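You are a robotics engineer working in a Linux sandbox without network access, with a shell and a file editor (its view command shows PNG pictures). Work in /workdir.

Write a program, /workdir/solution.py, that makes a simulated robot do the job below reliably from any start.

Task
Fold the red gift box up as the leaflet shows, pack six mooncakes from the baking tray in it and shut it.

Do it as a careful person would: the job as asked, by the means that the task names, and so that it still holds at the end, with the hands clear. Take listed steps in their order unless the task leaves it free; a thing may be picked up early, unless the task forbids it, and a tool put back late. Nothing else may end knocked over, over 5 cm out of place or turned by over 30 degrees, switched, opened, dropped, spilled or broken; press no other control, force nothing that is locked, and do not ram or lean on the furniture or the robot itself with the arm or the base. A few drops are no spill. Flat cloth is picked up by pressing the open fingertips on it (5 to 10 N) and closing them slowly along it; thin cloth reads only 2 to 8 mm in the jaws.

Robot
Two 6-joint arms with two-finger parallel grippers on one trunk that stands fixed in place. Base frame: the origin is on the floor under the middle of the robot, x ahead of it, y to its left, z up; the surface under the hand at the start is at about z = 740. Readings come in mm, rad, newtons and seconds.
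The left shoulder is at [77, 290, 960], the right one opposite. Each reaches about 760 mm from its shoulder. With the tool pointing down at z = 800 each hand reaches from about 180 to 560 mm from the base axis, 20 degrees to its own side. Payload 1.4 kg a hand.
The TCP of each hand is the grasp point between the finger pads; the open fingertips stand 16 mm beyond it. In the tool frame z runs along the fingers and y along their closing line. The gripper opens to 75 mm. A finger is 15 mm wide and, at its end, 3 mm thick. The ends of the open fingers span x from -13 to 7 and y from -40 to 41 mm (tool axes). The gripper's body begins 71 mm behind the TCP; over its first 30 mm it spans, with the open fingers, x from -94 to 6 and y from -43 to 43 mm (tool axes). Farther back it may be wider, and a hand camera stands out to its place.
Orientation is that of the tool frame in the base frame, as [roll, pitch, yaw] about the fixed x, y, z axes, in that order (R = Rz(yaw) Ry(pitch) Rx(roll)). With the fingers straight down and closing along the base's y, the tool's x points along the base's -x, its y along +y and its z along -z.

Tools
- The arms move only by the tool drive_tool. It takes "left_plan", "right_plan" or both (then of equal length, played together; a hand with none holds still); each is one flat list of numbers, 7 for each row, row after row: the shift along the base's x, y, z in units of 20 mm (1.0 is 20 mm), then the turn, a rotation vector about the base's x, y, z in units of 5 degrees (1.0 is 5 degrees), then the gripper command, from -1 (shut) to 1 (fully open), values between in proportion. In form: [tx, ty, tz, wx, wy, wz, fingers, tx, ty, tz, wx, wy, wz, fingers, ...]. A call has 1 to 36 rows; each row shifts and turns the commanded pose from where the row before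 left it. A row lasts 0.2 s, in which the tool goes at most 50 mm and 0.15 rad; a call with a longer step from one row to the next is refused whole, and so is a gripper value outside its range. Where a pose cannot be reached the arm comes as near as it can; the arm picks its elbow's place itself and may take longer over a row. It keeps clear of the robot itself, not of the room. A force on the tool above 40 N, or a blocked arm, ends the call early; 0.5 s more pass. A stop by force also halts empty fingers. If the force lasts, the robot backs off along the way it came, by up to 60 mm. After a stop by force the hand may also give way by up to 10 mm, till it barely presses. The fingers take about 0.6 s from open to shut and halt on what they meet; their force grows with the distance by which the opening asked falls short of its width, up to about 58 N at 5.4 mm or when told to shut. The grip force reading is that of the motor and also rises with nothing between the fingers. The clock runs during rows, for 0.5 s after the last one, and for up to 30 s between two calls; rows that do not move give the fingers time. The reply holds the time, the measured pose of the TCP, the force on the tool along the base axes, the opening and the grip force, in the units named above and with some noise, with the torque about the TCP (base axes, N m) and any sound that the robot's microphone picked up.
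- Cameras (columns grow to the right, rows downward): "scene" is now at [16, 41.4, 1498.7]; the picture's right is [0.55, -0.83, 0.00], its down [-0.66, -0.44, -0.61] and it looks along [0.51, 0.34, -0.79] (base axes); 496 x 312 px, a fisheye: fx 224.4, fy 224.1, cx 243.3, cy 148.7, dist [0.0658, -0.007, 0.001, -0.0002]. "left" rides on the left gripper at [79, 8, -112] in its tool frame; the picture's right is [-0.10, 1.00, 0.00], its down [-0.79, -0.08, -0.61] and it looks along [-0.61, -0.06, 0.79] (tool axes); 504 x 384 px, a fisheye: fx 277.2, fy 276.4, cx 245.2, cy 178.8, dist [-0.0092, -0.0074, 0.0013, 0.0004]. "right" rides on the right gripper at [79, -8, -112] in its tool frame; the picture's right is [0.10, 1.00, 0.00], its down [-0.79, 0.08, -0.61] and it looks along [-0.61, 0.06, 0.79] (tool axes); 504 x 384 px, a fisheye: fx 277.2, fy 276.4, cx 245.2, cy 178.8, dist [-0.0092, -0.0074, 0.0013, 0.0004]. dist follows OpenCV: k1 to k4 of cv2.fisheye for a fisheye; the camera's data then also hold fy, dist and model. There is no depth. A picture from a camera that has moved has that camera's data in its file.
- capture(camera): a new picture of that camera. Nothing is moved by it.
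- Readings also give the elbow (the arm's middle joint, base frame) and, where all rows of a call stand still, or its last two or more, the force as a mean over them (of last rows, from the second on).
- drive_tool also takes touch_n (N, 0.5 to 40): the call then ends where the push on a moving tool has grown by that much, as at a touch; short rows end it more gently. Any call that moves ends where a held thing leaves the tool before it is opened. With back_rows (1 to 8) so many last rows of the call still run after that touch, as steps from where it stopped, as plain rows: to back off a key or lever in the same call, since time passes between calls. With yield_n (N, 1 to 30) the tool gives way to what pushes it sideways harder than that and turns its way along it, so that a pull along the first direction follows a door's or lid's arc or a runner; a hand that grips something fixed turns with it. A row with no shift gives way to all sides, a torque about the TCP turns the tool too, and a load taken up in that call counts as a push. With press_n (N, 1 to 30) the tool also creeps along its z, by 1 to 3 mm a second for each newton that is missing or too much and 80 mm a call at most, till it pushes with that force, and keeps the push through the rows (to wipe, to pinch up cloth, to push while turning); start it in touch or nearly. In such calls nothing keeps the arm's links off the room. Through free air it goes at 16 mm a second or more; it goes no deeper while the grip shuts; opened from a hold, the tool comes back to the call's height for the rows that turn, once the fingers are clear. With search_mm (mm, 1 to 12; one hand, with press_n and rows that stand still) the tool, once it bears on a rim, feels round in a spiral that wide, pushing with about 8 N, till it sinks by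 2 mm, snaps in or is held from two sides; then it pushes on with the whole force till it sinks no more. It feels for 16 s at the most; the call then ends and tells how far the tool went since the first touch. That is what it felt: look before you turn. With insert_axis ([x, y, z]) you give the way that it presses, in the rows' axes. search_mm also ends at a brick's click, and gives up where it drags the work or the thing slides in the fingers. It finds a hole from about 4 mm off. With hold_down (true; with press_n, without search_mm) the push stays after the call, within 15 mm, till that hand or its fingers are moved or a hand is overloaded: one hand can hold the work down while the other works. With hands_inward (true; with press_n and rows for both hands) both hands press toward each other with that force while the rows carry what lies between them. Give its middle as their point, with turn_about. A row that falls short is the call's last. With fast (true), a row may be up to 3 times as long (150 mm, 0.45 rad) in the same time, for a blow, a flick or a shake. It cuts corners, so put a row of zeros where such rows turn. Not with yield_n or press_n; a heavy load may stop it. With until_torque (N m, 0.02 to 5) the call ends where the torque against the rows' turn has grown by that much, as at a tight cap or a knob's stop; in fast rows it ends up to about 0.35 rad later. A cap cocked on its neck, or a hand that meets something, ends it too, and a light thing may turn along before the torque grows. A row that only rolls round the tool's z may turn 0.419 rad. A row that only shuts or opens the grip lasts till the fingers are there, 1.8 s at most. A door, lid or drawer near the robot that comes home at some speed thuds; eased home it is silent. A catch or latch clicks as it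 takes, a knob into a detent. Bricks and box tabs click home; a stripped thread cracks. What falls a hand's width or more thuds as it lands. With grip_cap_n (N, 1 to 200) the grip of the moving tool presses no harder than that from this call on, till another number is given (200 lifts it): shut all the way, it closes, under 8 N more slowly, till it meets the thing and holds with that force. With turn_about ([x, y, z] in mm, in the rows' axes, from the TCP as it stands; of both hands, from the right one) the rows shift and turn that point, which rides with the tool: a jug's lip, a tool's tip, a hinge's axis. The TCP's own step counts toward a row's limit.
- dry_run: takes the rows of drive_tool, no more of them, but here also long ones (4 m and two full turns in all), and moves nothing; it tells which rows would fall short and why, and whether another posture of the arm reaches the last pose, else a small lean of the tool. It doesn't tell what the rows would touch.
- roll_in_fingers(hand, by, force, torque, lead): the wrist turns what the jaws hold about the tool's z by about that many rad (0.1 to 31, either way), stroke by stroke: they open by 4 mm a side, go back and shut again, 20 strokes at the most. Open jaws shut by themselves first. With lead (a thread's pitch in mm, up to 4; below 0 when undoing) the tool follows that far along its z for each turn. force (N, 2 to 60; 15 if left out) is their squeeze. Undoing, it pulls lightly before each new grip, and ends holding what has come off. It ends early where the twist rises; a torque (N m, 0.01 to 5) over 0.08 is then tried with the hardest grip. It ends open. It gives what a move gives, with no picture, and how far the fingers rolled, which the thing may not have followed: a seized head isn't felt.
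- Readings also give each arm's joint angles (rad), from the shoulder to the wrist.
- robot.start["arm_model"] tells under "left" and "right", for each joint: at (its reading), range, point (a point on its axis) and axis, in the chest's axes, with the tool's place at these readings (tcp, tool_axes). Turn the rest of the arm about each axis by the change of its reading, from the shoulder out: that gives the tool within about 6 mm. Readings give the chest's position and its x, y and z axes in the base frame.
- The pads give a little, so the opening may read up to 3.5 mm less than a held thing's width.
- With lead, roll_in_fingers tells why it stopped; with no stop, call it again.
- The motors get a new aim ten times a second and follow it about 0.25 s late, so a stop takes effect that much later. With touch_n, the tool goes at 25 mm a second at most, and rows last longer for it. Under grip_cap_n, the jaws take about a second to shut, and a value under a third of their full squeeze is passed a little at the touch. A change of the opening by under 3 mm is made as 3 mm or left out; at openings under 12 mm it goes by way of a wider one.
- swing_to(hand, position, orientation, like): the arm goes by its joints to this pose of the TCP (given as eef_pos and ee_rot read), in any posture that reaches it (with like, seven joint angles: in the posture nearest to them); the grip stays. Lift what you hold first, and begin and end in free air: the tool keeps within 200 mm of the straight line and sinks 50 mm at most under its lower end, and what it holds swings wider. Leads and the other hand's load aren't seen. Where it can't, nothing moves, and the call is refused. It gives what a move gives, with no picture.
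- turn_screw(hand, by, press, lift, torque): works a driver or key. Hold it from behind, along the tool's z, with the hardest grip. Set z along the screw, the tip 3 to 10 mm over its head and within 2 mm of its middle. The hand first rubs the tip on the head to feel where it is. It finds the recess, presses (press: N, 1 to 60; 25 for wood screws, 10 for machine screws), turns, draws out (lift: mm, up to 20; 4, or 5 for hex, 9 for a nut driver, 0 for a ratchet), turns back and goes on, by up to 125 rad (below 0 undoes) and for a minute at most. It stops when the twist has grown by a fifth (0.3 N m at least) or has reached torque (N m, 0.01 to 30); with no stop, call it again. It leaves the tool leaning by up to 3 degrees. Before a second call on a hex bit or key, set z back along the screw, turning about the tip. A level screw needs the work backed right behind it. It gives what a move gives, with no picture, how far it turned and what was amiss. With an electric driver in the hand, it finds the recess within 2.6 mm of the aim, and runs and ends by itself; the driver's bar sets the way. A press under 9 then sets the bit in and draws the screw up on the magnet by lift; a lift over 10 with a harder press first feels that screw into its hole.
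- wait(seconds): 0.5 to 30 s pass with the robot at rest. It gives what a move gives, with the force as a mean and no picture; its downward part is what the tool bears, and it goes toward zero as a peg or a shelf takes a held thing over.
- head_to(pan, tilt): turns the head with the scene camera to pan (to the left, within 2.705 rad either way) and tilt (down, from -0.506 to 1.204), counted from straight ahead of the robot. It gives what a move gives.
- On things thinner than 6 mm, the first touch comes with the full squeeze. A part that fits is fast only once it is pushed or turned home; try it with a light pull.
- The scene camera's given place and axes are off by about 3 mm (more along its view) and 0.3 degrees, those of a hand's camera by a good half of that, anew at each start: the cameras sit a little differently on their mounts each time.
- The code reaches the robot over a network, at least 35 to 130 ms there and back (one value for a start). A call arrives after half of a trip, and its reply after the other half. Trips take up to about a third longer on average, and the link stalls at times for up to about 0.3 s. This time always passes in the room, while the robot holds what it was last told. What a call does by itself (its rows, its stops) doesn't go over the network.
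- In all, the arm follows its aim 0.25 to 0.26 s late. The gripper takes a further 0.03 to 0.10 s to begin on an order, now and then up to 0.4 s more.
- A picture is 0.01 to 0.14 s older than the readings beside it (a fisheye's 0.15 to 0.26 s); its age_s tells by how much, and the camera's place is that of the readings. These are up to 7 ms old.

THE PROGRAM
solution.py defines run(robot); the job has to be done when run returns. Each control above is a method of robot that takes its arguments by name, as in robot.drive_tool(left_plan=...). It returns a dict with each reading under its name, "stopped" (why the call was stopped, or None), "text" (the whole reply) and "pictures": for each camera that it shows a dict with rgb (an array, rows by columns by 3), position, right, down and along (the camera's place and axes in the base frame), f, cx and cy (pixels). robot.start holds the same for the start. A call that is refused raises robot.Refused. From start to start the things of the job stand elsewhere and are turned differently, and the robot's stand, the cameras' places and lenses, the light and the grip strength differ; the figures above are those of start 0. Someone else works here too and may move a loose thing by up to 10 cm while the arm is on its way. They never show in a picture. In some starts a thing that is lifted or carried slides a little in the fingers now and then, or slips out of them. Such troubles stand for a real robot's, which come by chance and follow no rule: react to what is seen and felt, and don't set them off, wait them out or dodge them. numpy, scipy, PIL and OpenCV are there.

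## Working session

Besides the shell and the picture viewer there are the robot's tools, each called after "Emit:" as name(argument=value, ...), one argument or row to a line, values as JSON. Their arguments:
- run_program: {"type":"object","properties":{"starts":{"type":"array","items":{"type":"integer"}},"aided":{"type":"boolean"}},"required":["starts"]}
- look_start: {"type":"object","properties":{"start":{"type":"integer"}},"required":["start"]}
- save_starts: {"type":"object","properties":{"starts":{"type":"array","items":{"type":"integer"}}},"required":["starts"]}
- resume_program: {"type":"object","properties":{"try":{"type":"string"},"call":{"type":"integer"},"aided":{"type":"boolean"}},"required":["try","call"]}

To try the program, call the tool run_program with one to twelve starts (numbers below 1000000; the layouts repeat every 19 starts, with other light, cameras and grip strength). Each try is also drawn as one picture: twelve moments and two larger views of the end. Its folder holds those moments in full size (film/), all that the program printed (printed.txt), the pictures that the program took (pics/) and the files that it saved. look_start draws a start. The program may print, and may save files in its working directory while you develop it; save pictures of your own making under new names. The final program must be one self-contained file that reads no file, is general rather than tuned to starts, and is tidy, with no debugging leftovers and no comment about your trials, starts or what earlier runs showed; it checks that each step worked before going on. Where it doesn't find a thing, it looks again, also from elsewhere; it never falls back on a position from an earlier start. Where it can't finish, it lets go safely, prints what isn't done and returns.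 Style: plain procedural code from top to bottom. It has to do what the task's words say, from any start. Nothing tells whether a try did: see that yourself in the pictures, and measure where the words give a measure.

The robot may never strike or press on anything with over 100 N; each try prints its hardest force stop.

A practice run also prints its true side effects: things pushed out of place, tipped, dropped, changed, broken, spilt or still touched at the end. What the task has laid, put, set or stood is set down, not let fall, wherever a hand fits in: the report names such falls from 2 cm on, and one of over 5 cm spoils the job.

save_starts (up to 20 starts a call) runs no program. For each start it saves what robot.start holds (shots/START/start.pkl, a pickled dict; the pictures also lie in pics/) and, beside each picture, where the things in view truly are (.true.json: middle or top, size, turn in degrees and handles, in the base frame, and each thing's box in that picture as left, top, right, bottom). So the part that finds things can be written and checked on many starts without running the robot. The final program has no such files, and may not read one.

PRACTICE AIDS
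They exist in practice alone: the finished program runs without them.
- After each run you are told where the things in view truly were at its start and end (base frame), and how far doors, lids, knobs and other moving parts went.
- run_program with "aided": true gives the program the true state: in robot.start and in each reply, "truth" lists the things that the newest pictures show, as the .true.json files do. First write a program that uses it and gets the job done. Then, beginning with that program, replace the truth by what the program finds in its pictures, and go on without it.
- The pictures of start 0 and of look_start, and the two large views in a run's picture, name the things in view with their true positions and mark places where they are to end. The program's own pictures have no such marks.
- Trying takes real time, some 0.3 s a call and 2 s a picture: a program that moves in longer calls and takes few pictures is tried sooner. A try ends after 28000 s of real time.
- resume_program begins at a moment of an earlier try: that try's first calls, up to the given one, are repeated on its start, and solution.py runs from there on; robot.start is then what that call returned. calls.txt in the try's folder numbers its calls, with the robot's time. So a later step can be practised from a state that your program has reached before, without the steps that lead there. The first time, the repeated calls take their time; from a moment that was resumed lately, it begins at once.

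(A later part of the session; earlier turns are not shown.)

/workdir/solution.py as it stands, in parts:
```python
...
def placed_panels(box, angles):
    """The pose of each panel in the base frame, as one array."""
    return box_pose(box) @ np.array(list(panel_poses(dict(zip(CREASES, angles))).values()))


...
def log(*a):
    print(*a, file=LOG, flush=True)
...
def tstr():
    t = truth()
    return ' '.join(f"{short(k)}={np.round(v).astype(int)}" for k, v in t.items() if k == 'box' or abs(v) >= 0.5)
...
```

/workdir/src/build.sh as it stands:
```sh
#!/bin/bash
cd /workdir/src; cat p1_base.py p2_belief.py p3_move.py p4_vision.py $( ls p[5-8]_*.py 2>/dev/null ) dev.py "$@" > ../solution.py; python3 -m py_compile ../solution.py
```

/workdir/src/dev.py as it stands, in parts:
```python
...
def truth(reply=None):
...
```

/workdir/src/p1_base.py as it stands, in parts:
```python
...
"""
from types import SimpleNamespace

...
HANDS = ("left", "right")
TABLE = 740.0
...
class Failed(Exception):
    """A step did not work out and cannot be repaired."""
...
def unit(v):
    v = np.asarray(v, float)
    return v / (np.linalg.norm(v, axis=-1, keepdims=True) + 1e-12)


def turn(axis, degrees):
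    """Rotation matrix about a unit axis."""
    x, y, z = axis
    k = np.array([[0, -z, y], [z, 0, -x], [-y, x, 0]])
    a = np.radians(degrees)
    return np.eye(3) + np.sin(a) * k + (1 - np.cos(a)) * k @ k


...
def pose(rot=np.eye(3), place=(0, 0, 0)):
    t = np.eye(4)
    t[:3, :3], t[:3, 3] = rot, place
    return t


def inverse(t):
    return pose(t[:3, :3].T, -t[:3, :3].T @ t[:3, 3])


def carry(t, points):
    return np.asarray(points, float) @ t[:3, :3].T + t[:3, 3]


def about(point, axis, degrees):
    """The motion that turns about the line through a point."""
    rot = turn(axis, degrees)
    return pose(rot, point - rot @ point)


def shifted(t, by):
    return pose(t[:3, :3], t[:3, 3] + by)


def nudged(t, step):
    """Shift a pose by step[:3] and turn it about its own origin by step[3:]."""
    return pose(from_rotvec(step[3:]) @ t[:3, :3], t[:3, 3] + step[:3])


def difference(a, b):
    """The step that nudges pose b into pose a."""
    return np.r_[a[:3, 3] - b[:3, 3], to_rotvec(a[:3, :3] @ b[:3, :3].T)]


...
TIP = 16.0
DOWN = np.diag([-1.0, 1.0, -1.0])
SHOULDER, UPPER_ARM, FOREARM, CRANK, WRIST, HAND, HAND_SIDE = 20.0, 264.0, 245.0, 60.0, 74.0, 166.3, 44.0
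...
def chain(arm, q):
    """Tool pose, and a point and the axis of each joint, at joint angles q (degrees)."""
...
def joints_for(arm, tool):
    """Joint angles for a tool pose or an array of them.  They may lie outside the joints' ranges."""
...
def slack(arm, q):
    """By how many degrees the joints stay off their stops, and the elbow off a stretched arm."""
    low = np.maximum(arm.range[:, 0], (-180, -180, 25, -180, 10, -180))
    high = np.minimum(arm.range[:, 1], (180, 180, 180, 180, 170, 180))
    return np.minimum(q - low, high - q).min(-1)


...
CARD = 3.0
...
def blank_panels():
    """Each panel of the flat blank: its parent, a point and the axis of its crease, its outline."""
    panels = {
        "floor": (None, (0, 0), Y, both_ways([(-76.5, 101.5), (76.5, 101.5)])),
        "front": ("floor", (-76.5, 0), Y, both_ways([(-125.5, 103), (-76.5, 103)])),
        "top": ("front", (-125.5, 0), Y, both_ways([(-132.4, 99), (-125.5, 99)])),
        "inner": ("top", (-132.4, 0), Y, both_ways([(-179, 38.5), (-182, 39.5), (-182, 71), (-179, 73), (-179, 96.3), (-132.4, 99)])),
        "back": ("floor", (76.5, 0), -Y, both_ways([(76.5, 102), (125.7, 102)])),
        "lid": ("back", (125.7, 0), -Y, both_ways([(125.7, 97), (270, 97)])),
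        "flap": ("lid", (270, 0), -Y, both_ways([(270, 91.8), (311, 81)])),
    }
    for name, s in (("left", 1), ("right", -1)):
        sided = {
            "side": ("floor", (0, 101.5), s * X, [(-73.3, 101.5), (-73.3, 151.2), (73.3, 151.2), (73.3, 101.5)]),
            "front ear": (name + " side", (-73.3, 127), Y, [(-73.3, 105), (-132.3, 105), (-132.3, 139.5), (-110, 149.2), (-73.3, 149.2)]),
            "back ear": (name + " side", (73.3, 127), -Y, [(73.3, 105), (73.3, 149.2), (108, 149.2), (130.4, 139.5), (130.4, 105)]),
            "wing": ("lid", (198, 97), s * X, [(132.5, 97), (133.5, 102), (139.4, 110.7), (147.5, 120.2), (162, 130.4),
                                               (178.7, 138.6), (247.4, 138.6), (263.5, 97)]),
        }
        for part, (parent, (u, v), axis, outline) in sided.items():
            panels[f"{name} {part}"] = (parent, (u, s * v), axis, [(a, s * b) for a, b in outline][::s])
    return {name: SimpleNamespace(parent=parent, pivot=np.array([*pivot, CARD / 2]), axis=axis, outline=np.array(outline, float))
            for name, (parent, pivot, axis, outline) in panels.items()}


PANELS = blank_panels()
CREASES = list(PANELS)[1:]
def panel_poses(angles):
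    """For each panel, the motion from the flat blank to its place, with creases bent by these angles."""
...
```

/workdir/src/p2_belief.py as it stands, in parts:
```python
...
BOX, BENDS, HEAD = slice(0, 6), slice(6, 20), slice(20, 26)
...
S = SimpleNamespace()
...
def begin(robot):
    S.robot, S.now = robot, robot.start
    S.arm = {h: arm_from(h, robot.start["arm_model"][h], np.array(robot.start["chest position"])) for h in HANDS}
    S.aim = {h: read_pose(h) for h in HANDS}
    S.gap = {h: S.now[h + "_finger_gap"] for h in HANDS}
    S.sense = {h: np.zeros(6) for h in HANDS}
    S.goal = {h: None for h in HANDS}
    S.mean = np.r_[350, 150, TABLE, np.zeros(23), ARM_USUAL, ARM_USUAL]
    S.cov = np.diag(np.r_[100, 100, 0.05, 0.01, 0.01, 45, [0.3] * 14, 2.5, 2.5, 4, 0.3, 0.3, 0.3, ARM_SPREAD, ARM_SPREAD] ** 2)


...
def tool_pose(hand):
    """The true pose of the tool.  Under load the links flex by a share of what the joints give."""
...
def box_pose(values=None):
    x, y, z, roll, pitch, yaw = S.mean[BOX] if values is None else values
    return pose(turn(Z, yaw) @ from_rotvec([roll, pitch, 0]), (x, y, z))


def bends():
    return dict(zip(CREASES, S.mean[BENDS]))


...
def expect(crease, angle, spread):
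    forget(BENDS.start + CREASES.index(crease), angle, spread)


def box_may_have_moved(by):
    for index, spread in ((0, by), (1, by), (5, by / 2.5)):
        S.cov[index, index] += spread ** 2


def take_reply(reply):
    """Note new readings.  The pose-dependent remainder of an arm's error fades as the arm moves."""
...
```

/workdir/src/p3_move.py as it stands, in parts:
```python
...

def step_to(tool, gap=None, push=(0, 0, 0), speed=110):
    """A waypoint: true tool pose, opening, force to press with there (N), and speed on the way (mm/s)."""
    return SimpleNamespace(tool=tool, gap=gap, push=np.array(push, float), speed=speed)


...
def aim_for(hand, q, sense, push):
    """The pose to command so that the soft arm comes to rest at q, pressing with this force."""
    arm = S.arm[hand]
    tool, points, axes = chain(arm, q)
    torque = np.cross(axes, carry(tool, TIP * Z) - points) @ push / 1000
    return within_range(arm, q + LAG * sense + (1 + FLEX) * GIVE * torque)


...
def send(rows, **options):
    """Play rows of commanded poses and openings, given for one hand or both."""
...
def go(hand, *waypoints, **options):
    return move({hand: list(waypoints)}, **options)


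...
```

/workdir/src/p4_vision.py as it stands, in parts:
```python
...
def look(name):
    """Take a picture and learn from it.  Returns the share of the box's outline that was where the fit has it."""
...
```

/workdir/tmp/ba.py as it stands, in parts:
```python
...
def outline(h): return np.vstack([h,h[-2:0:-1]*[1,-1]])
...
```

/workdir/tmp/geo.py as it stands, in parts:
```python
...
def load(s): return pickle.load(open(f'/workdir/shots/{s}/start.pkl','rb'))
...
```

View /workdir/tmp/o0.png

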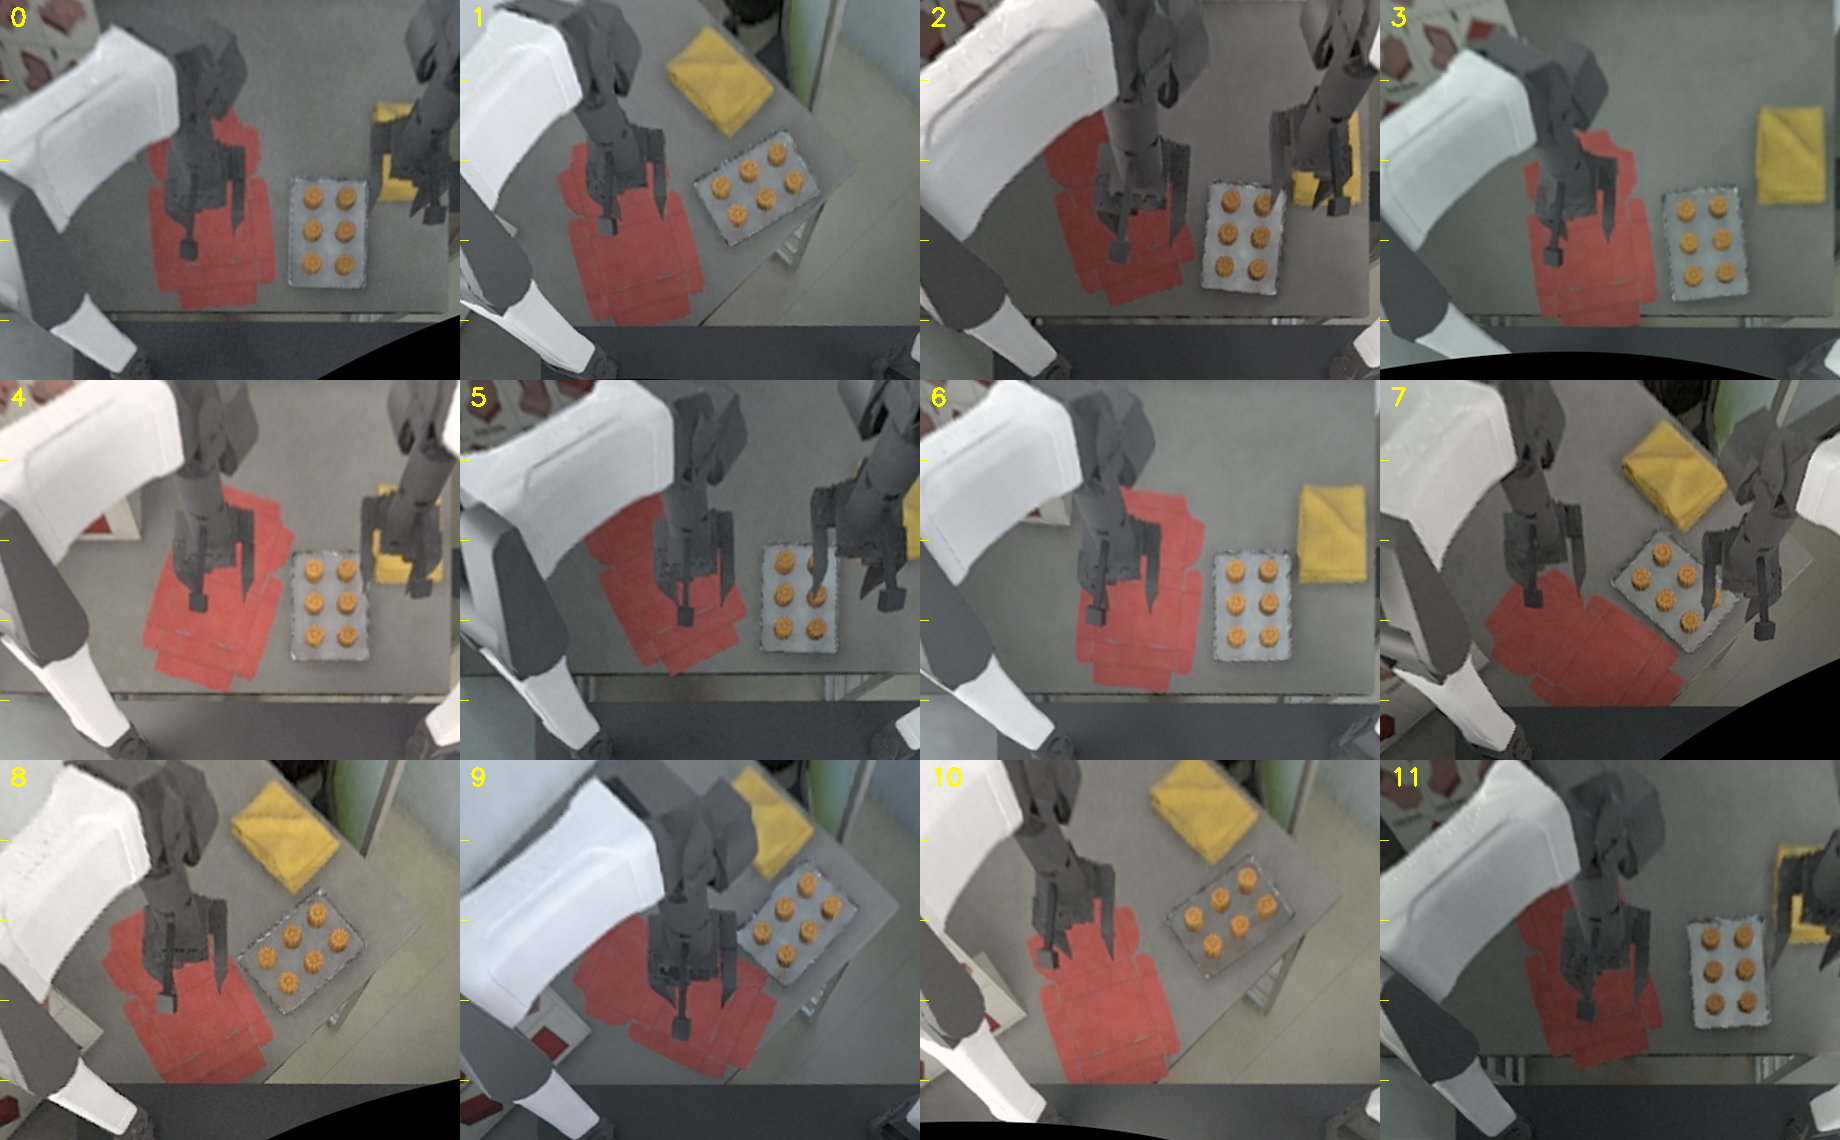

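```bash
cd /workdir/src; cp p3_move.py /workdir/tmp/p3_old.py
python3 - <<'E'
import re
s=open('p3_move.py').read()
s=s.replace('''def step_to(tool, gap=None, push=(0, 0, 0), speed=110):
    """A waypoint: true tool pose, opening, force to press with there (N), and speed on the way (mm/s)."""
    return SimpleNamespace(tool=tool, gap=gap, push=np.array(push, float), speed=speed)
''','''def step_to(tool, gap=None, push=(0, 0, 0), speed=110, angles=None, then=None):
    """A waypoint: true tool pose, opening, force to press with there (N), speed on the way (mm/s),
    the creases that have changed by then, and a function of the hand to call on arrival."""
    return SimpleNamespace(tool=tool, gap=gap, push=np.array(push, float), speed=speed, angles=angles or {}, then=then)
''')
open('p3_move.py','w').write(s)
E
cat > p5_plan.py <<'E'

# ---------------------------------------------------------------- planning

def hand_spheres():
    """The shut gripper as spheres in the tool frame: centre, radius, and the finger (1, -1, 0) each belongs to."""
    spheres = []
    for z, count in ((15, 2), (9, 2), (2, 3), (-5, 3), (-13, 3), (-23, 4), (-35, 4), (-50, 4)):
        r = np.interp(z, (-50, -13, 15), (11, 3.5, 1))
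        for x in np.linspace(np.interp(z, (-50, -13, 15), (-62, -28, -6)) + r, 6 - r, count):
            spheres += [(x, s * r, z, r, s) for s in (1, -1)]
    spheres += [(x, y, -78, 17, 0) for x in (-79, -56, -32, -9) for y in (-28, 0, 28)]
    spheres += [(x, y, z, 5, 0) for x in (-90, 2) for y in (-39, 39) for z in (-67, -90)]
    spheres += [(-44, 0, -125, 38, 0), (81, 0, -117, 28, 0), (45, 0, -122, 14, 0), (15, 0, -127, 12, 0)]
    spheres = np.array(spheres, float)
    return spheres[:, :3], spheres[:, 3], spheres[:, 4]


HAND_CENTRES, HAND_RADII, FINGER = hand_spheres()
RADII = np.r_[HAND_RADII, [45.0] * 14]
FINGER_ENDS = 34
ROOM_WANTED, ROOM_NEEDED = 14.0, 2.0


def block(place, size):
    """An obstacle: the inverse of its middle's pose, and half its size."""
    return inverse(place), np.array(size) / 2


BODY = [block(pose(place=(29, 0, 850)), (300, 900, 24)), block(pose(place=(0, 0, 1000)), (200, 160, 1400))]
PANEL_BLOCKS = [(pose(place=(*(p.outline.min(0) + p.outline.max(0)) / 2, CARD / 2)), (*np.ptp(p.outline, axis=0), CARD))
                for p in PANELS.values()]


def box_blocks(angles):
    """The panels as obstacles, with these creases changed from what is believed."""
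    key = tuple(np.round([*S.mean[BOX], *{**bends(), **angles}.values()], 1))
    if key not in S.blocks:
        S.blocks[key] = [block(place @ middle, size) for place, (middle, size) in zip(placed_panels(key[:6], key[6:]), PANEL_BLOCKS)]
    return S.blocks[key]


def arm_spheres(hand, tools, gaps):
    """For each tool pose, the centres of the spheres that make up gripper and arm; the upper arm's come last."""
    arm = S.arm[hand]
    q = np.radians(joints_for(arm, tools))[:, :, None]
    local = HAND_CENTRES + np.multiply.outer(np.broadcast_to(gaps, len(tools)), FINGER / 2)[..., None] * Y
    gripper = local @ tools[:, :3, :3].transpose(0, 2, 1) + tools[:, None, :3, 3]
    out = np.cos(q[:, 0]) * X - arm.side * np.sin(q[:, 0]) * Y
    pitch = q[:, 1:4].sum(1)
    wrist = tools[:, :3, 3] - HAND * tools[:, :3, 2] - HAND_SIDE * tools[:, :3, 0]
    cuff = wrist - WRIST * (np.sin(pitch) * out + np.cos(pitch) * Z)
    shoulder = arm.base + SHOULDER * out
    elbow = shoulder + UPPER_ARM * (np.sin(q[:, 1]) * out + np.cos(q[:, 1]) * Z)
    crank = elbow + CRANK * (np.sin(q[:, 1] + q[:, 2]) * Z - np.cos(q[:, 1] + q[:, 2]) * out)
    links = [np.linspace(wrist, cuff, 3)[:2], np.linspace(cuff, crank, 6), np.linspace(elbow, shoulder, 6)]
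    return np.concatenate([gripper, np.concatenate(links).transpose(1, 0, 2)], 1)


def distances(centres, blocks):
    """From each sphere of an arm to each obstacle."""
    places, halves = (np.array(a) for a in zip(*blocks))
    local = np.einsum("mij,...j->...mi", places[:, :3, :3], centres) + places[:, :3, 3]
    return np.linalg.norm(np.maximum(np.abs(local) - halves, 0), axis=-1) - RADII[:, None]


def apart(first, second, radii=(RADII, RADII)):
    """The least distance between two sets of spheres."""
    square = (first ** 2).sum(-1)[..., None] + (second ** 2).sum(-1)[..., None, :] - 2 * first @ np.swapaxes(second, -1, -2)
    return (np.sqrt(np.maximum(square, 0)) - radii[0][:, None] - radii[1]).min()


def room_from_robot(centres):
    """How far an arm stays from the robot's body, and its gripper from its own upper arm."""
    count = len(HAND_RADII)
    return min(distances(centres, BODY)[:, :-3].min(), apart(centres[:, :count], centres[:, -6:], (HAND_RADII, RADII[-6:])))


def room_from_things(centres, angles, touched):
    """How far an arm stays from the table and all on it.  The fingers' ends are free to touch the named things."""
    names = ["table", *PANELS, *S.things]
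    blocks = [block(pose(place=(0, 0, TABLE - 500)), (4000, 4000, 1000)), *box_blocks(angles), *S.things.values()]
    gaps = distances(centres, blocks)
    near = [name in touched for name in names]
    gaps[..., :FINGER_ENDS, near] = np.inf
    gaps[..., :np.count_nonzero(FINGER), near] += 8
    return gaps.min()


def arm_now(hand):
    """An arm's spheres where it is, and where it is told to be."""
    return [arm_spheres(hand, tool[None], S.gap[hand]) for tool in (tool_pose(hand), S.aim[hand])]


def review(hand, path, touched):
    """Rate a path: its penalty for tight spots, and the arm's spheres along it, as they are and as they are aimed."""
    arm = S.arm[hand]
    q = joints_for(arm, np.array([p.tool for p in path]))
    spare = slack(arm, q).min()
    if spare < 5 or np.abs(np.diff(q, axis=0)).max() > 60:
        return None
    room, real = np.inf, []
    for last, point in zip(path[:1] + path, path):
        step = difference(point.tool, last.tool)
        shares = np.linspace(1, 0, int(np.linalg.norm(step * (1, 1, 1, 2, 2, 2)) / 16) + 1, endpoint=False)
        real.append(arm_spheres(hand, np.array([nudged(last.tool, t * step) for t in shares]), point.gap))
        room = min(room, room_from_things(real[-1], point.angles, touched))
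        if room < ROOM_NEEDED:
            return None
    real = np.concatenate(real)
    aims = np.array([aim_for(hand, joints, 0, p.push) for joints, p in zip(q, path)])
    aimed = arm_spheres(hand, aims, [p.gap for p in path])
    spare = min(spare, slack(arm, joints_for(arm, aims)).min() + 3.5)
    room = min(room, room_from_robot(real) - 5, room_from_robot(aimed) - 8)
    if spare < 5 or room < ROOM_NEEDED:
        return None
    return SimpleNamespace(penalty=1.5 * max(ROOM_WANTED - room, 0) + max(14 - spare, 0), spheres=(real, aimed), path=path)


def crowding(first, second):
    """The penalty for two arms coming close, each given as it is and as it is aimed."""
    room = min(apart(a, b) for a, b in zip(first, second))
    return np.inf if room < 10 else max(25 - room, 0)


def other(hand):
    return HANDS[1 - HANDS.index(hand)]


def choose(choices, touched, holds=None):
    """The best of the choices (cost, function that gives a path), for either hand.  With holds, choices of the same
    kind for the other hand, also the best hold that leaves room for it.  Returns cost, hand, stroke and hold."""
    S.blocks, best, held = {}, (np.inf, None, None, None), {}
    holds = holds and sorted(holds, key=lambda choice: choice[0])
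    resting = {hand: [arm_spheres(hand, RESTS[hand][None], 75)] * 2 for hand in HANDS}
    for cost, stroke in sorted(choices, key=lambda choice: choice[0]):
        if cost >= best[0] - 4:
            break
        path = stroke()
        for hand in HANDS:
            work = review(hand, path, touched)
            if work and not holds:
                best = min(best, (cost + work.penalty + crowding(work.spheres, resting[other(hand)]), hand, stroke, None), key=lambda b: b[0])
            for i, (hold_cost, hold) in enumerate(holds if work and holds else ()):
                total = cost + work.penalty + hold_cost
                if total >= best[0] - 2:
                    break
                if (hand, i) not in held:
                    held[hand, i] = review(other(hand), hold(), HELD)
                if held[hand, i] and total + held[hand, i].penalty < best[0]:
                    pressing = [spheres[-1:] for spheres in held[hand, i].spheres]
                    total += held[hand, i].penalty + crowding(work.spheres, pressing)
                    if total < best[0] and all(room_from_things(pressing[0], p.angles, HELD) > 4 for p in path):
                        best = (total, hand, stroke, hold)
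    return best


def route(hand, tool, gap):
    """Waypoints through free air from where the hand is to a pose: straight by the joints, or by a detour."""
    arm, neighbour = S.arm[hand], arm_now(other(hand))
    start, end = joints_for(arm, tool_pose(hand)), joints_for(arm, tool)

    def room(q):
        centres = arm_spheres(hand, np.array([chain(arm, joints)[0] for joints in q]), max(gap, S.gap[hand]))
        return min(room_from_things(centres, {}, ()), room_from_robot(centres), *(apart(centres, n) - 5 for n in neighbour))
    needed = min(25, room([start, end]) - 3)
    chance = np.random.default_rng(0)
    for spread in np.linspace(0, 40, 300):
        vias = np.linspace(start, end, 4) + spread * np.outer((0, 1, 1, 0), chance.normal(size=6) - 0.6 * np.eye(6)[1])
        q = np.vstack([np.linspace(a, b, int(np.abs((b - a) * (1, 1, 1, 0.5, 0.5, 0.4)).max() / 3) + 2)[1:] for a, b in zip(vias, vias[1:])])
        if slack(arm, q).min() > min(3, slack(arm, start) - 1) and room(q) > needed:
            return [step_to(chain(arm, joints)[0], gap, speed=220) for joints in q[::-1][::3][::-1]]
    raise Failed(f"the {hand} hand finds no free way")


def travel(hand, tool, gap):
    if not go(hand, *route(hand, tool, gap)):
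        raise Failed(f"the {hand} hand was stopped on its way")


def follow(hand, path):
    """Run along a path and do what its waypoints ask for on arrival.  Tells whether all of it was done."""
    first = 0
    for i, point in enumerate(path):
        if point.then or i == len(path) - 1:
            if not go(hand, *path[first:i + 1]) or (point.then and point.then(hand) is False):
                return False
            first = i + 1
    return True
E
cat > p6_strokes.py <<'E'

# ---------------------------------------------------------------- strokes

RESTS = {"left": pose(turn(Z, 25) @ DOWN, (280, 410, 1000)), "right": pose(turn(Z, -5) @ DOWN, (300, -320, 1000))}
HELD = ("table", *PANELS)
STIFFNESS = 1.4      # N mm that it takes to fold 1 mm of crease
CREASE_LENGTHS = {"side": 147, "ear": 46, "front": 203, "top": 198, "inner": 198, "back": 203, "lid": 194, "flap": 184, "wing": 131}


def moment(crease):
    return STIFFNESS * CREASE_LENGTHS[crease.split()[-1]]


def pointing(along, closing):
    """The tool's orientation with its fingers along one direction, closing as nearly as can be along another."""
    z = unit(along)
    x = unit(np.cross(closing, z))
    return np.column_stack([x, np.cross(z, x), z])


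def on_box(rot, point, place, gap, push=(0, 0, 0), **more):
    """A waypoint given in the box frame: this point of the tool is to be at that place."""
    box = box_pose()
    return step_to(box @ pose(rot, place - rot @ point), gap, box[:3, :3] @ np.array(push, float), **more)


def backed_off(point, by, speed=140):
    """A waypoint in free air, shifted from another."""
    return step_to(shifted(point.tool, by), point.gap, speed=speed, angles=point.angles)


def lowest_corner(rot, y):
    """The point of a fingertip's edge, this far from the tool's middle, that is nearest to the table."""
    return np.array([-6 * np.clip(8 * rot[2, 0], -1, 1), y, TIP])


def panel_at(panel, angles):
    return panel_poses({**bends(), **angles})[panel]


def lever(crease, angles, place):
    """How a place of the box moves as a crease bends, in mm for each rad."""
    frame = panel_at(crease, angles)
    return np.cross(frame[:3, :3] @ PANELS[crease].axis, place - carry(frame, PANELS[crease].pivot))


def hold_path(spot, rot, force, brace):
    """Press the box's floor onto the table with the shut fingers."""
    def at(z, push=(0, 0, 0), **more):
        return on_box(rot, lowest_corner(rot, 0), np.r_[spot, z], 0, push, **more)
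    return [at(100), at(12, speed=100), at(CARD, speed=30), at(CARD, -force * Z, speed=60), at(CARD, np.r_[brace, -force], speed=60)]


def holds(force, best, brace=(0, 0)):
    """Ways to hold the box down, near the best spot if there is room."""
    leans = [(0, 0)] + [(lean, way) for lean in (14, 28, 40) for way in range(0, 360, 45)]
    return [(np.hypot(u - best[0], v - best[1]) / 12 + (lean / 12) ** 2,
             partial(hold_path, (u, v), turn(turn(Z, way)[0], lean) @ turn(Z, spin) @ DOWN, force, brace))
            for u in (-42, 0, 42) for v in (-66, 0, 66) for lean, way in leans for spin in range(0, 360, 45)]


def lift_path(crease, rim, inward, rot, squeeze, top):
    """Raise a flat panel: the pad of one finger slides along the table against its cut edge and takes it up by friction."""
    gap, down = 34, -6 * Z
    pad = lowest_corner(rot, -np.sign(rot[:, 1] @ inward) * gap / 2)
    rim = np.r_[rim, 0]
    pull = 1.5 * moment(crease) / np.linalg.norm(lever(crease, {crease: 0}, rim))

    def at(place, push=(0, 0, 0), **more):
        return on_box(rot, pad, place, gap, push, **more)
    outside = rim - 6 * inward
    path = [at(outside + 70 * Z), at(outside + 9 * Z, speed=100), at(outside - Z, speed=25),
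            at(outside, down, speed=40, then=partial(rests_on, level=0)),
            at(rim, down + 3 * inward, speed=25), at(rim, down + squeeze * inward, speed=40)]
    for angle in np.array([0, 0.15, 0.3, 0.55, 0.77, 1]) * top:
        bend = about(PANELS[crease].pivot, PANELS[crease].axis, angle)
        place, across = carry(bend, rim), bend[:3, :3] @ inward
        path.append(at(place, squeeze * across + min(angle / (0.3 * top), 1) * pull * bend[:3, 2], speed=50, angles={crease: angle}))
    rest = {crease: 0.4 * top}
    path.append(at(place, 2 * across, speed=70, angles={crease: top}))
    path.append(at(place - 10 * across - 8 * inward, speed=70, angles=rest))
    return path + [at(rim - 14 * inward + max(place[2], 70) * Z, angles=rest)]


def lifts(crease, rims, squeeze, top):
    """Ways to raise a panel, at any of these places of its rim: cost, place, and the direction onto the panel."""
    return [(cost + (pitch / 14) ** 2, partial(lift_path, crease, rim, inward, turn(np.cross(inward, Z), 9) @ turn(inward, pitch) @ pointing(-Z, flip * inward), squeeze, top))
            for cost, rim, inward in rims for pitch in range(-40, 41, 10) for flip in (1, -1)]


def contact(crease, panel, angles, rim, inward, rot, overlap, finger=0):
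    """Where a fingertip must be to bear on a panel's outer face, reaching over a place of its rim, and the force that
    folds the crease from there.  A finger that stands steeper than the panel bears on the rim with its flank."""
    frame = panel_at(panel, angles)
    edge, normal, across, along = carry(frame, np.r_[rim, 0]), frame[:3, 2], frame[:3, :3] @ inward, rot[:, 2]
    way = along if along @ normal < 0 else across
    tip = edge + way * min(overlap, (edge[2] - 1.5) / max(-way[2], 0.01))
    press = unit(normal * max(along @ across, 0.05) + across * max(-along @ normal, 0))
    used = FINGER * finger >= abs(finger) if finger else FINGER != 0
    points, radii = (HAND_CENTRES[used] - TIP * Z) @ rot.T + tip - edge, HAND_RADII[used]
    depths = [(points @ d + radii) / max(press @ d, 0.01) for d in (normal, across)]
    tip = tip - press * np.minimum(*depths).max()
    push = unit(press + 0.35 * normal)
    arm = lever(crease, angles, edge if along @ normal < 0 else tip) @ push
    return tip, push * min(moment(crease) / max(arm, 1), 9)


def sweep_path(crease, panel, rim, inward, rot, overlap, course, hold, rest):
    """Fold a crease by pushing a panel with the shut fingers through a course of angles; then let it spring back."""
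    def at(angles, share=1, away=0, **more):
        tip, push = contact(crease, panel, angles, rim, inward, rot, overlap)
        tip = tip - away * unit(push * (1, 1, 0.2))
        return on_box(rot, TIP * Z, np.r_[tip[:2], max(tip[2], 1 + 6 * abs(rot[2, 0]))], 0, share * push, angles=angles, **more)
    first = at(course[0], 0, 12, speed=40)
    path = [backed_off(first, 80 * Z), backed_off(first, 10 * Z), first, at(course[0], 0.5, speed=40)]
    path += [at(angles, speed=70) for angles in course[1:-1]] + [at(course[-1], speed=70, then=partial(keep_still, seconds=hold))]
    back = [angles for angles in course[::-1] if angles[crease] > rest + 10][1:]
    path += [at(angles, 0, speed=90) for angles in back] + [at({**course[-1], crease: rest}, 0, 12, speed=90)]
    return path + [backed_off(path[-1], 70 * Z)]


def keep_still(hand, seconds):
    if seconds:
        take_reply(S.robot.wait(seconds=seconds)); S.calls += 1; S.last = S.now; log('wait', tstr())


def sweeps(crease, panel, rims, lean, overlap, course, hold, rest):
    """Ways to push a panel over: the fingers lean in across the rim, with their flat side first if they can."""
    choices = []
    for cost, rim, inward, toward in rims:
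        for pitch in range(-36, 37, 12):
            for spin in (0, 25, -25, 50, -50):
                for flip in (1, -1):
                    rot = turn(np.cross(toward, Z), lean) @ turn(toward, pitch) @ turn(Z, spin) @ pointing(-Z, flip * toward)
                    choices.append((cost + (pitch / 14) ** 2 + (spin / 16) ** 2, partial(sweep_path, crease, panel, rim, inward, rot, overlap, course, hold, rest)))
    return choices


def course_of(crease, end, **fixed):
    start = bends()[crease]
    return [{**fixed, crease: angle} for angle in np.linspace(start, end, int(abs(end - start) / 16) + 2)]
E
sed -i 's/^from types import SimpleNamespace/from functools import partial\nfrom types import SimpleNamespace/' p1_base.py
sed -i 's/^    S.goal = {h: None for h in HANDS}/    S.goal = {h: None for h in HANDS}\n    S.blocks, S.things = {}, {}/' p2_belief.py
cat > /workdir/tmp/off.py <<'E'
import sys, os, time, pickle
os.chdir('/workdir/tmp')
exec(open('/workdir/solution.py').read())
class Fake:
    start = pickle.load(open('/workdir/shots/3/start.pkl','rb'))
begin(Fake)
def setbox(x,y,yaw,**a):
    S.mean[[0,1,5]]=x,y,yaw; S.mean[BENDS]=0
    for k,v in a.items():
        for i,c in enumerate(CREASES):
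            if c==k or c.endswith(' '+k): S.mean[BENDS.start+i]=v
def show(best):
    c,h,st,ho=best
    if h is None: return 'NONE'
    d=lambda r: f"z{np.round(r[:,2],1)}"
    rot=[a for a in st.args if isinstance(a,np.ndarray) and a.shape==(3,3)][0]
    rim=[a for a in st.args if isinstance(a,tuple) and len(a)==2]
    return f"{c:4.0f} {h[0]} {rim[0] if rim else ''} {d(rot)}" + (f" hold {ho.args[0]} {d(ho.args[1])}" if ho else '')
E
cat > /workdir/tmp/t2.py <<'E'
exec(open('/workdir/tmp/off.py').read())
for pose_ in [(405,160,5),(357,171,8),(414,167,-17),(365,271,16),(295,119,51),(385,110,65)]:
    print(pose_)
    for name,s in (('left',1),('right',-1)):
        setbox(*pose_); c=name+' side'
        t=time.time(); b=choose(lifts(c,[(abs(u)/20,(u,s*151.2),-s*Y) for u in (0,-45,45)],13,55),('table',c,'floor',name+' front ear',name+' back ear'),holds(22,(0,-s*66),(0,4*s))); print(' lift',name,show(b),round(time.time()-t,1))
        setbox(*pose_); S.mean[BENDS.start+CREASES.index(c)]=15
        t=time.time(); b=choose(sweeps(c,c,[(abs(u)/20,(u,s*151.2),-s*Y,-s*Y) for u in (0,-45,45)],30,14,course_of(c,137),10,80),('table',c,name+' front ear',name+' back ear'),holds(22,(0,-s*66),(0,4*s))); print(' sweep',name,show(b),round(time.time()-t,1))
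E
./build.sh && python3 /workdir/tmp/t2.py
```

```text
(405, 160, 5)
 lift left    1 l (0, 151.2) z[ 0.  -0.2 -1. ] hold (0, -66) z[ 0.   0.2 -1. ] 0.1
 sweep left    1 l (0, 151.2) z[ 0.  -0.5 -0.9] hold (0, -66) z[ 0.   0.2 -1. ] 0.1
 lift right    0 r (0, -151.2) z[ 0.   0.2 -1. ] hold (0, 66) z[ 0.  0. -1.] 0.1
 sweep right    0 r (0, -151.2) z[ 0.   0.5 -0.9] hold (0, 66) z[ 0.  0. -1.] 0.1
(357, 171, 8)
 lift left    1 l (0, 151.2) z[ 0.  -0.2 -1. ] hold (0, -66) z[ 0.   0.2 -1. ] 0.1
 sweep left    1 l (0, 151.2) z[ 0.  -0.5 -0.9] hold (0, -66) z[ 0.   0.2 -1. ] 0.1
 lift right    0 r (0, -151.2) z[ 0.   0.2 -1. ] hold (0, 66) z[ 0.  0. -1.] 2.7
 sweep right    0 r (0, -151.2) z[ 0.   0.5 -0.9] hold (0, 66) z[ 0.  0. -1.] 0.1
(414, 167, -17)
 lift left    1 l (0, 151.2) z[ 0.  -0.2 -1. ] hold (0, -66) z[ 0.   0.2 -1. ] 0.1
 sweep left    2 l (0, 151.2) z[ 0.2 -0.5 -0.8] hold (0, -66) z[ 0.   0.2 -1. ] 0.2
 lift right    0 r (0, -151.2) z[ 0.   0.2 -1. ] hold (0, 66) z[ 0.  0. -1.] 2.3
 sweep right    0 r (0, -151.2) z[ 0.   0.5 -0.9] hold (0, 66) z[ 0.  0. -1.] 0.1
(365, 271, 16)
 lift left    5 l (0, 151.2) z[ 0.  -0.2 -1. ] hold (0, -66) z[ 0.3  0.3 -0.9] 0.2
 sweep left    8 l (0, 151.2) z[ 0.  -0.5 -0.9] hold (0, -66) z[ 0.3  0.3 -0.9] 0.7
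 lift right    3 r (0, -151.2) z[ 0.3  0.1 -0.9] hold (0, 66) z[ 0.2  0.  -1. ] 1.5
 sweep right    1 r (0, -151.2) z[ 0.2  0.5 -0.8] hold (0, 66) z[ 0.  0. -1.] 1.2
(295, 119, 51)
 lift left NONE 0.6
 sweep left NONE 2.3
 lift right    5 r (0, -151.2) z[ 0.2  0.2 -1. ] hold (42, 66) z[-0.2 -0.  -1. ] 6.0
 sweep right    4 r (0, -151.2) z[ 0.2  0.5 -0.8] hold (0, 66) z[-0.2  0.2 -1. ] 0.4
(385, 110, 65)
 lift left    7 l (45, 151.2) z[-0.2 -0.2 -1. ] hold (0, -66) z[ 0.2  0.  -1. ] 0.5
 sweep left   37 l (45, 151.2) z[-0.6 -0.4 -0.7] hold (0, -66) z[ 0.2  0.  -1. ] 3.2
 lift right    7 r (-45, -151.2) z[ 0.5  0.1 -0.9] hold (0, 66) z[ 0.  0. -1.] 0.1
 sweep right   11 r (-45, -151.2) z[ 0.6  0.4 -0.7] hold (0, 66) z[ 0.  0. -1.] 0.9
```

```bash
cd /workdir/src
cat >> p6_strokes.py <<'E'


def roll_path(creases, panel, rim, inward, rot, course, grip, hold, rest):
    """Fold a panel right over.  The leading finger pushes it round; from half way on the other finger backs the
    panel that it hangs on, and in the end the two squeeze the fold."""
    base = PANELS[creases[0]].parent
    back = panel_at(base, course[-1])
    face, normal = carry(back, PANELS[creases[0]].pivot * (1, 1, 0)), back[:3, 2]
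    finger = np.sign(rot[:, 1] @ normal)

    def at(angles, share=1, away=0, **more):
        fold = sum(angles.get(c, 0) for c in creases)
        crease = creases[-1] if angles.get(creases[-1], 0) > 0 else creases[0] if fold > 0 else course_crease
        tip, push = contact(crease, panel, angles, rim, inward, rot, 11, finger)
        tip = tip - away * unit(push)
        gap = 62 if fold < 91 else min((tip - face) @ normal + np.interp(fold, (90, 125), (22, 0)), 62)
        push = push - (fold > 91) * (push @ normal) * normal
        return on_box(rot, np.array([0, finger * gap / 2, TIP]), tip, gap, share * push, angles=angles, **more)
    course_crease = base if base in course[0] else "back"
    first = at(course[0], 0, 14, speed=60)
    path = [backed_off(first, -60 * first.tool[:3, 2]), first] + [at(angles, speed=60) for angles in course[:-1]]
    last = at(course[-1], 0, speed=40, then=partial(squeeze, force=grip, seconds=hold))
    freed = step_to(shifted(last.tool, 14 * finger * last.tool[:3, 1]), last.gap + 44, angles=rest, speed=70)
    return path + [last, freed, backed_off(freed, -75 * freed.tool[:3, 2])]


def squeeze(hand, force, seconds):
    """Shut the fingers with this force where the hand is."""
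    send({hand: [(S.aim[hand], 0)] * 7}, grip_cap_n=force)
    keep_still(hand, seconds)


def twist_path(rim, rot, course, hold, rest):
    """Fold the flap by pinching it at this place and turning the hand with it; rot is the tool's in the flap's frame."""
    def at(angles, gap, back=0, **more):
        frame = panel_at("flap", angles)
        return on_box(frame[:3, :3] @ rot, (TIP + back) * Z, carry(frame, np.r_[rim, CARD / 2]), gap, angles=angles, **more)
    path = [at(course[0], 60, 80), at(course[0], 60, speed=70), at(course[0], CARD, speed=70, then=partial(squeeze, force=15, seconds=0))]
    path += [at(angles, 0, speed=100) for angles in course[1:-1]] + [at(course[-1], 0, speed=100, then=partial(keep_still, seconds=hold))]
    eased = {**course[-1], "flap": rest}
    path += [at({**eased, "flap": angle}, 0) for angle in np.linspace(course[-1]["flap"], rest, 4)[1:]]
    return path + [at(eased, 30), at(eased, 30, 70)]
E
cat > p7_steps.py <<'E'

# ---------------------------------------------------------------- the steps of the job

def go_to_rest(hand):
    travel(hand, RESTS[hand], 75)


def carry_out(choices, touched, hold_choices=None):
    """Plan a stroke, hold the box with the other hand if it takes that, make the stroke and take both hands away."""
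    cost, hand, stroke, hold = choose(choices, ("table", *touched), hold_choices)
    log('PLAN', show((cost, hand, stroke, hold)))
    if hand is None:
        raise Failed("no pose of the hands fits")
    if hold:
        travel(other(hand), hold()[0].tool, 0)
        look(other(hand))
        follow(other(hand), hold())
    travel(hand, stroke()[0].tool, stroke()[0].gap)
    look(hand)
    path = stroke()
    done = follow(hand, path)
    for crease, angle in path[-1].angles.items():
        expect(crease, angle, 8)
    box_may_have_moved(3)
    cheat()
    if not done:
        raise Failed("stopped")
    look(hand)
    if hold:
        go(other(hand), *hold()[2::-1])
    for each in (hand, other(hand))[:1 + bool(hold)]:
        go_to_rest(each)
    look("scene")
    cheat()


def with_children(crease):
    return [crease] + [name for child, p in PANELS.items() if p.parent == crease for name in with_children(child)]


def side_jobs(name, s):
    crease = name + " side"
    rims = [(abs(u) / 20, (u, s * 151.2), -s * Y) for u in (0, -45, 45)]
    hold = holds(22, (0, -66 * s), (0, 4 * s))
    return {"lift": lambda: (lifts(crease, rims, 13, 55), ["floor", *with_children(crease)], hold),
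            "sweep": lambda: (sweeps(crease, crease, [(*r, r[2]) for r in rims], 30, 14, course_of(crease, 137), 10, 80), with_children(crease), hold)}


def ear_job(name, s, end, e, top, wait=0):
    crease = f"{name} {end} ear"
    rims = [(0, (e * 117, s * 146), -s * Y, -s * Y)]
    return sweeps(crease, crease, rims, 28, 25, course_of(crease, top), wait, 0.55 * (top - 12)), [crease], holds(15, (0, -66 * s))


def front_lift_job():
    rims = [(0, (-170, s * 96.8), -s * Y) for s in (1, -1)] + [(0, (-179, v), X) for v in (-85, 0, 85)]
    return lifts("front", rims, 9, 50), with_children("front"), holds(18, (42, 0))


def front_sweep_job():
    rims = [(0, (-179, v), X, X) for v in (-85, 0, 85)] + [(2, (-165, s * 97), -s * Y, -s * Y) for s in (1, -1)]
    return sweeps("front", "inner", rims, 30, 14, course_of("front", 90), 3, 50), with_children("front"), holds(18, (42, 0))


def front_roll_job():
    course = course_of("front", 90) + [{"front": 90, "top": min(b, 90), "inner": max(b - 90, 0)} for b in range(15, 166, 15)]
    choices = [(abs(v) / 30 + (pitch / 14) ** 2 + (lean / 6) ** 2,
                partial(roll_path, ("top", "inner"), "inner", (-179, v), X, turn(Y, -lean) @ turn(X, pitch) @ pointing(-Z, flip * X), course, 30, 0, {"front": 90, "top": 90, "inner": 90}))
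               for v in (0, -28, 28) for pitch in range(-36, 37, 12) for lean in (0, 8, -8) for flip in (1, -1)]
    return choices, [*with_children("front"), "left front ear", "right front ear", "floor"], holds(15, (42, 0))


def back_lift_job():
    rims = [((u - 185) / 20, (u, s * 138.6), -s * Y) for s in (1, -1) for u in (186, 215)]
    return lifts("back", rims, 8, 40), with_children("back"), holds(18, (0, 0))


def back_sweep_job():
    rims = [(0, (u, s * 138.6), -s * Y, -s * Y) for s in (1, -1) for u in (190, 220)]
    choices = [c for rim in rims for c in sweeps("back", ("left" if rim[1][1] > 0 else "right") + " wing", [rim], 50, 20, course_of("back", 90), 5, 50)]
    return choices, with_children("back"), holds(18, (0, 0))


def wing_job(name, s):
    crease = name + " wing"
    course = course_of("back", 90) + [{"back": 90, crease: a} for a in range(15, 166, 15)]
    choices = [(((pitch - 25) / 15) ** 2 + (lean / 7) ** 2,
                partial(roll_path, (crease,), crease, (180, s * 138.6), -s * Y, turn(Z, lean) @ pointing(turn(X, s * pitch) @ (-s * Y), flip * X), course, 12, 10, {"back": 55, crease: 95}))
               for pitch in range(0, 61, 10) for lean in (0, 8, -8, 16, -16) for flip in (1, -1)]
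    return choices, with_children("back"), holds(18, (-42, -66 * s))


def flap_job():
    choices = []
    for back in (bends()["back"], 70, 88):
        course = course_of("back", back) + [{"back": back, "flap": a} for a in np.linspace(15, 155, 9)]
        for s in (1, -1):
            for slant in (0, 15, 30):
                for flip in (1, -1):
                    choices.append(((slant / 12) ** 2, partial(twist_path, (296, s * 68), pointing(turn(Z, -s * slant) @ (-s * Y), flip * Z), course, 10, 92)))
    return choices, with_children("back"), holds(18, (-42, 0))
E
cat >> dev.py <<'E'

def show(best):
    c,h,st,ho=best
    if h is None: return 'NONE'
    d=lambda r: f"z{np.round(r[:,2],1)}x{np.round(r[:,0],1)}"
    rot=[a for a in st.args if isinstance(a,np.ndarray) and a.shape==(3,3)][0]
    rim=[a for a in st.args if isinstance(a,tuple) and len(a)==2 and not isinstance(a[0],str)]
    return f"{c:4.0f} {st.func.__name__[:-5]} {h[0]} {rim[0] if rim else ''} {d(rot)}" + (f" hold {ho.args[0]} {d(ho.args[1])}" if ho else '')
def cheat():
    t = truth()
    for k, v in t.items():
        if k != 'box' and abs(bends()[k] - v) > 3: log('  cheat', k, round(bends()[k]), v); expect(k, v, 2)
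def things_from_truth(reply):
    n = 0
    for t in reply.get('truth', []):
        if t['name'] in ('baking tray', 'mooncake') or 'shirt' in t['name']:
            n += 1; S.things[t['name'] + str(n)] = block(pose(turn(Z, t['yaw']), t['centre']), t['size'])
E
python3 - <<'E'
s=open('/workdir/tmp/off.py').read()
s=s[:s.index('def show')]
open('/workdir/tmp/off.py','w').write(s)
E
cat > /workdir/tmp/t2.py <<'E'
exec(open('/workdir/tmp/off.py').read())
def T(name,job):
    t=time.time(); c,touched,h=job; b=choose(c,('table',*touched),h); print('  ',name,show(b),round(time.time()-t,1))
for p in [(405,160,5),(400,120,20)]:
    print(p)
    for name,s in (('left',1),('right',-1)):
        setbox(*p,side=80); T(name+' fe',ear_job(name,s,'front',-1,150)); T(name+' be',ear_job(name,s,'back',1,165))
    setbox(*p,side=80,ear=80); T('fl',front_lift_job())
    setbox(*p,side=80,ear=80,front=18); T('fs',front_sweep_job())
    setbox(*p,side=85,ear=88,front=50); T('fr',front_roll_job())
    A=dict(side=90,ear=88,front=90,top=90,inner=90)
    setbox(*p,**A); T('bl',back_lift_job())
    setbox(*p,**A,back=15); T('bs',back_sweep_job())
    setbox(*p,**A,back=50); T('flap',flap_job())
    setbox(*p,**A,back=50,flap=92); T('wl',wing_job('left',1)); T('wr',wing_job('right',-1))
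E
./build.sh && python3 /workdir/tmp/t2.py
```

```text
(405, 160, 5)
   left fe   19 sweep l (-117, 146) z[-0.2 -0.5 -0.9]x[-0.9  0.5 -0. ] hold (0, -66) z[ 0.2  0.2 -1. ]x[-1.   0.  -0.2] 0.8
   left be   15 sweep l (117, 146) z[ 0.  -0.5 -0.9]x[-1.  0.  0.] hold (0, -66) z[ 0.   0.2 -1. ]x[ 0.7 -0.7 -0.2] 0.7
   right fe    6 sweep r (-117, -146) z[ 0.   0.5 -0.9]x[-0.9 -0.4 -0.2] hold (0, 66) z[ 0.  0. -1.]x[-1.  0.  0.] 0.2
   right be   18 sweep r (117, -146) z[ 0.4  0.4 -0.8]x[-0.9  0.2 -0.4] hold (0, 66) z[ 0.  0. -1.]x[-1.  0.  0.] 0.7
   fl NONE 0.8
   fs   13 sweep r (-165, -97) z[-0.2  0.5 -0.8]x[-0.6 -0.7 -0.3] hold (42, 0) z[ 0.  0. -1.]x[-1.  0.  0.] 3.4
   fr NONE 2.2
   bl    8 lift l (186, 138.6) z[ 0.3 -0.1 -0.9]x[-0.9 -0.1 -0.3] hold (-42, 0) z[ 0.2  0.2 -1. ]x[-0.7  0.7  0. ] 0.1
   bs    3 sweep r (190, -138.6) z[ 0.4  0.7 -0.6]x[-0.9  0.3 -0.3] hold (0, 0) z[ 0.  0. -1.]x[0. 1. 0.] 0.4
   flap NONE 0.2
   wl    7 roll l (180, 138.6) z[ 0.2 -0.8 -0.5]x[ 0.1 -0.5  0.9] hold (-42, -66) z[ 0.   0.2 -1. ]x[-0.  -1.  -0.2] 0.4
   wr   23 roll r (180, -138.6) z[ 0.3  0.9 -0.3]x[-0.1 -0.3 -0.9] hold (-42, 66) z[ 0.  0. -1.]x[0. 1. 0.] 0.6
(400, 120, 20)
   left fe   27 sweep l (-117, 146) z[-0.4 -0.4 -0.8]x[ 0.6  0.6 -0.6] hold (0, -66) z[ 0.   0.2 -1. ]x[-0.  -1.  -0.2] 0.8
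   left be   15 sweep l (117, 146) z[ 0.  -0.5 -0.9]x[-1.  0.  0.] hold (0, -66) z[ 0.  0. -1.]x[ 0.7 -0.7  0. ] 0.8
   right fe    2 sweep r (-117, -146) z[ 0.2  0.5 -0.9]x[-1.   0.1 -0.2] hold (0, 66) z[ 0.  0. -1.]x[-1.  0.  0.] 0.1
   right be   19 sweep r (117, -146) z[ 0.4  0.4 -0.8]x[-0.9  0.2 -0.4] hold (0, 66) z[ 0.  0. -1.]x[-1.  0.  0.] 0.7
   fl    9 lift r (-179, -85) z[ 0.1  0.3 -0.9]x[-0.1  0.9  0.3] hold (42, 0) z[ 0.  0. -1.]x[-1.  0.  0.] 3.3
   fs    4 sweep r (-165, -97) z[ 0.   0.5 -0.9]x[-1.  0.  0.] hold (42, 0) z[ 0.  0. -1.]x[-1.  0.  0.] 0.4
   fr   32 roll r (-179, -28) z[-0.1  0.6 -0.8]x[-0.1 -0.8 -0.6] hold (42, 0) z[-0.3 -0.3 -0.9]x[-0.7  0.7 -0. ] 6.7
   bl    2 lift l (186, 138.6) z[ 0.2 -0.2 -1. ]x[-1.  -0.  -0.2] hold (0, 0) z[ 0.   0.2 -1. ]x[ 0.7 -0.7 -0.2] 0.0
   bs    2 sweep l (190, 138.6) z[ 0.  -0.8 -0.6]x[-1.  0.  0.] hold (0, 0) z[ 0.2  0.2 -1. ]x[ 0.  -1.  -0.2] 0.0
   flap NONE 0.2
   wl    0 roll l (180, 138.6) z[ 0.  -0.9 -0.5]x[ 0.  -0.5  0.9] hold (-42, -66) z[ 0.  0. -1.]x[-0. -1.  0.] 0.1
   wr NONE 0.5
```

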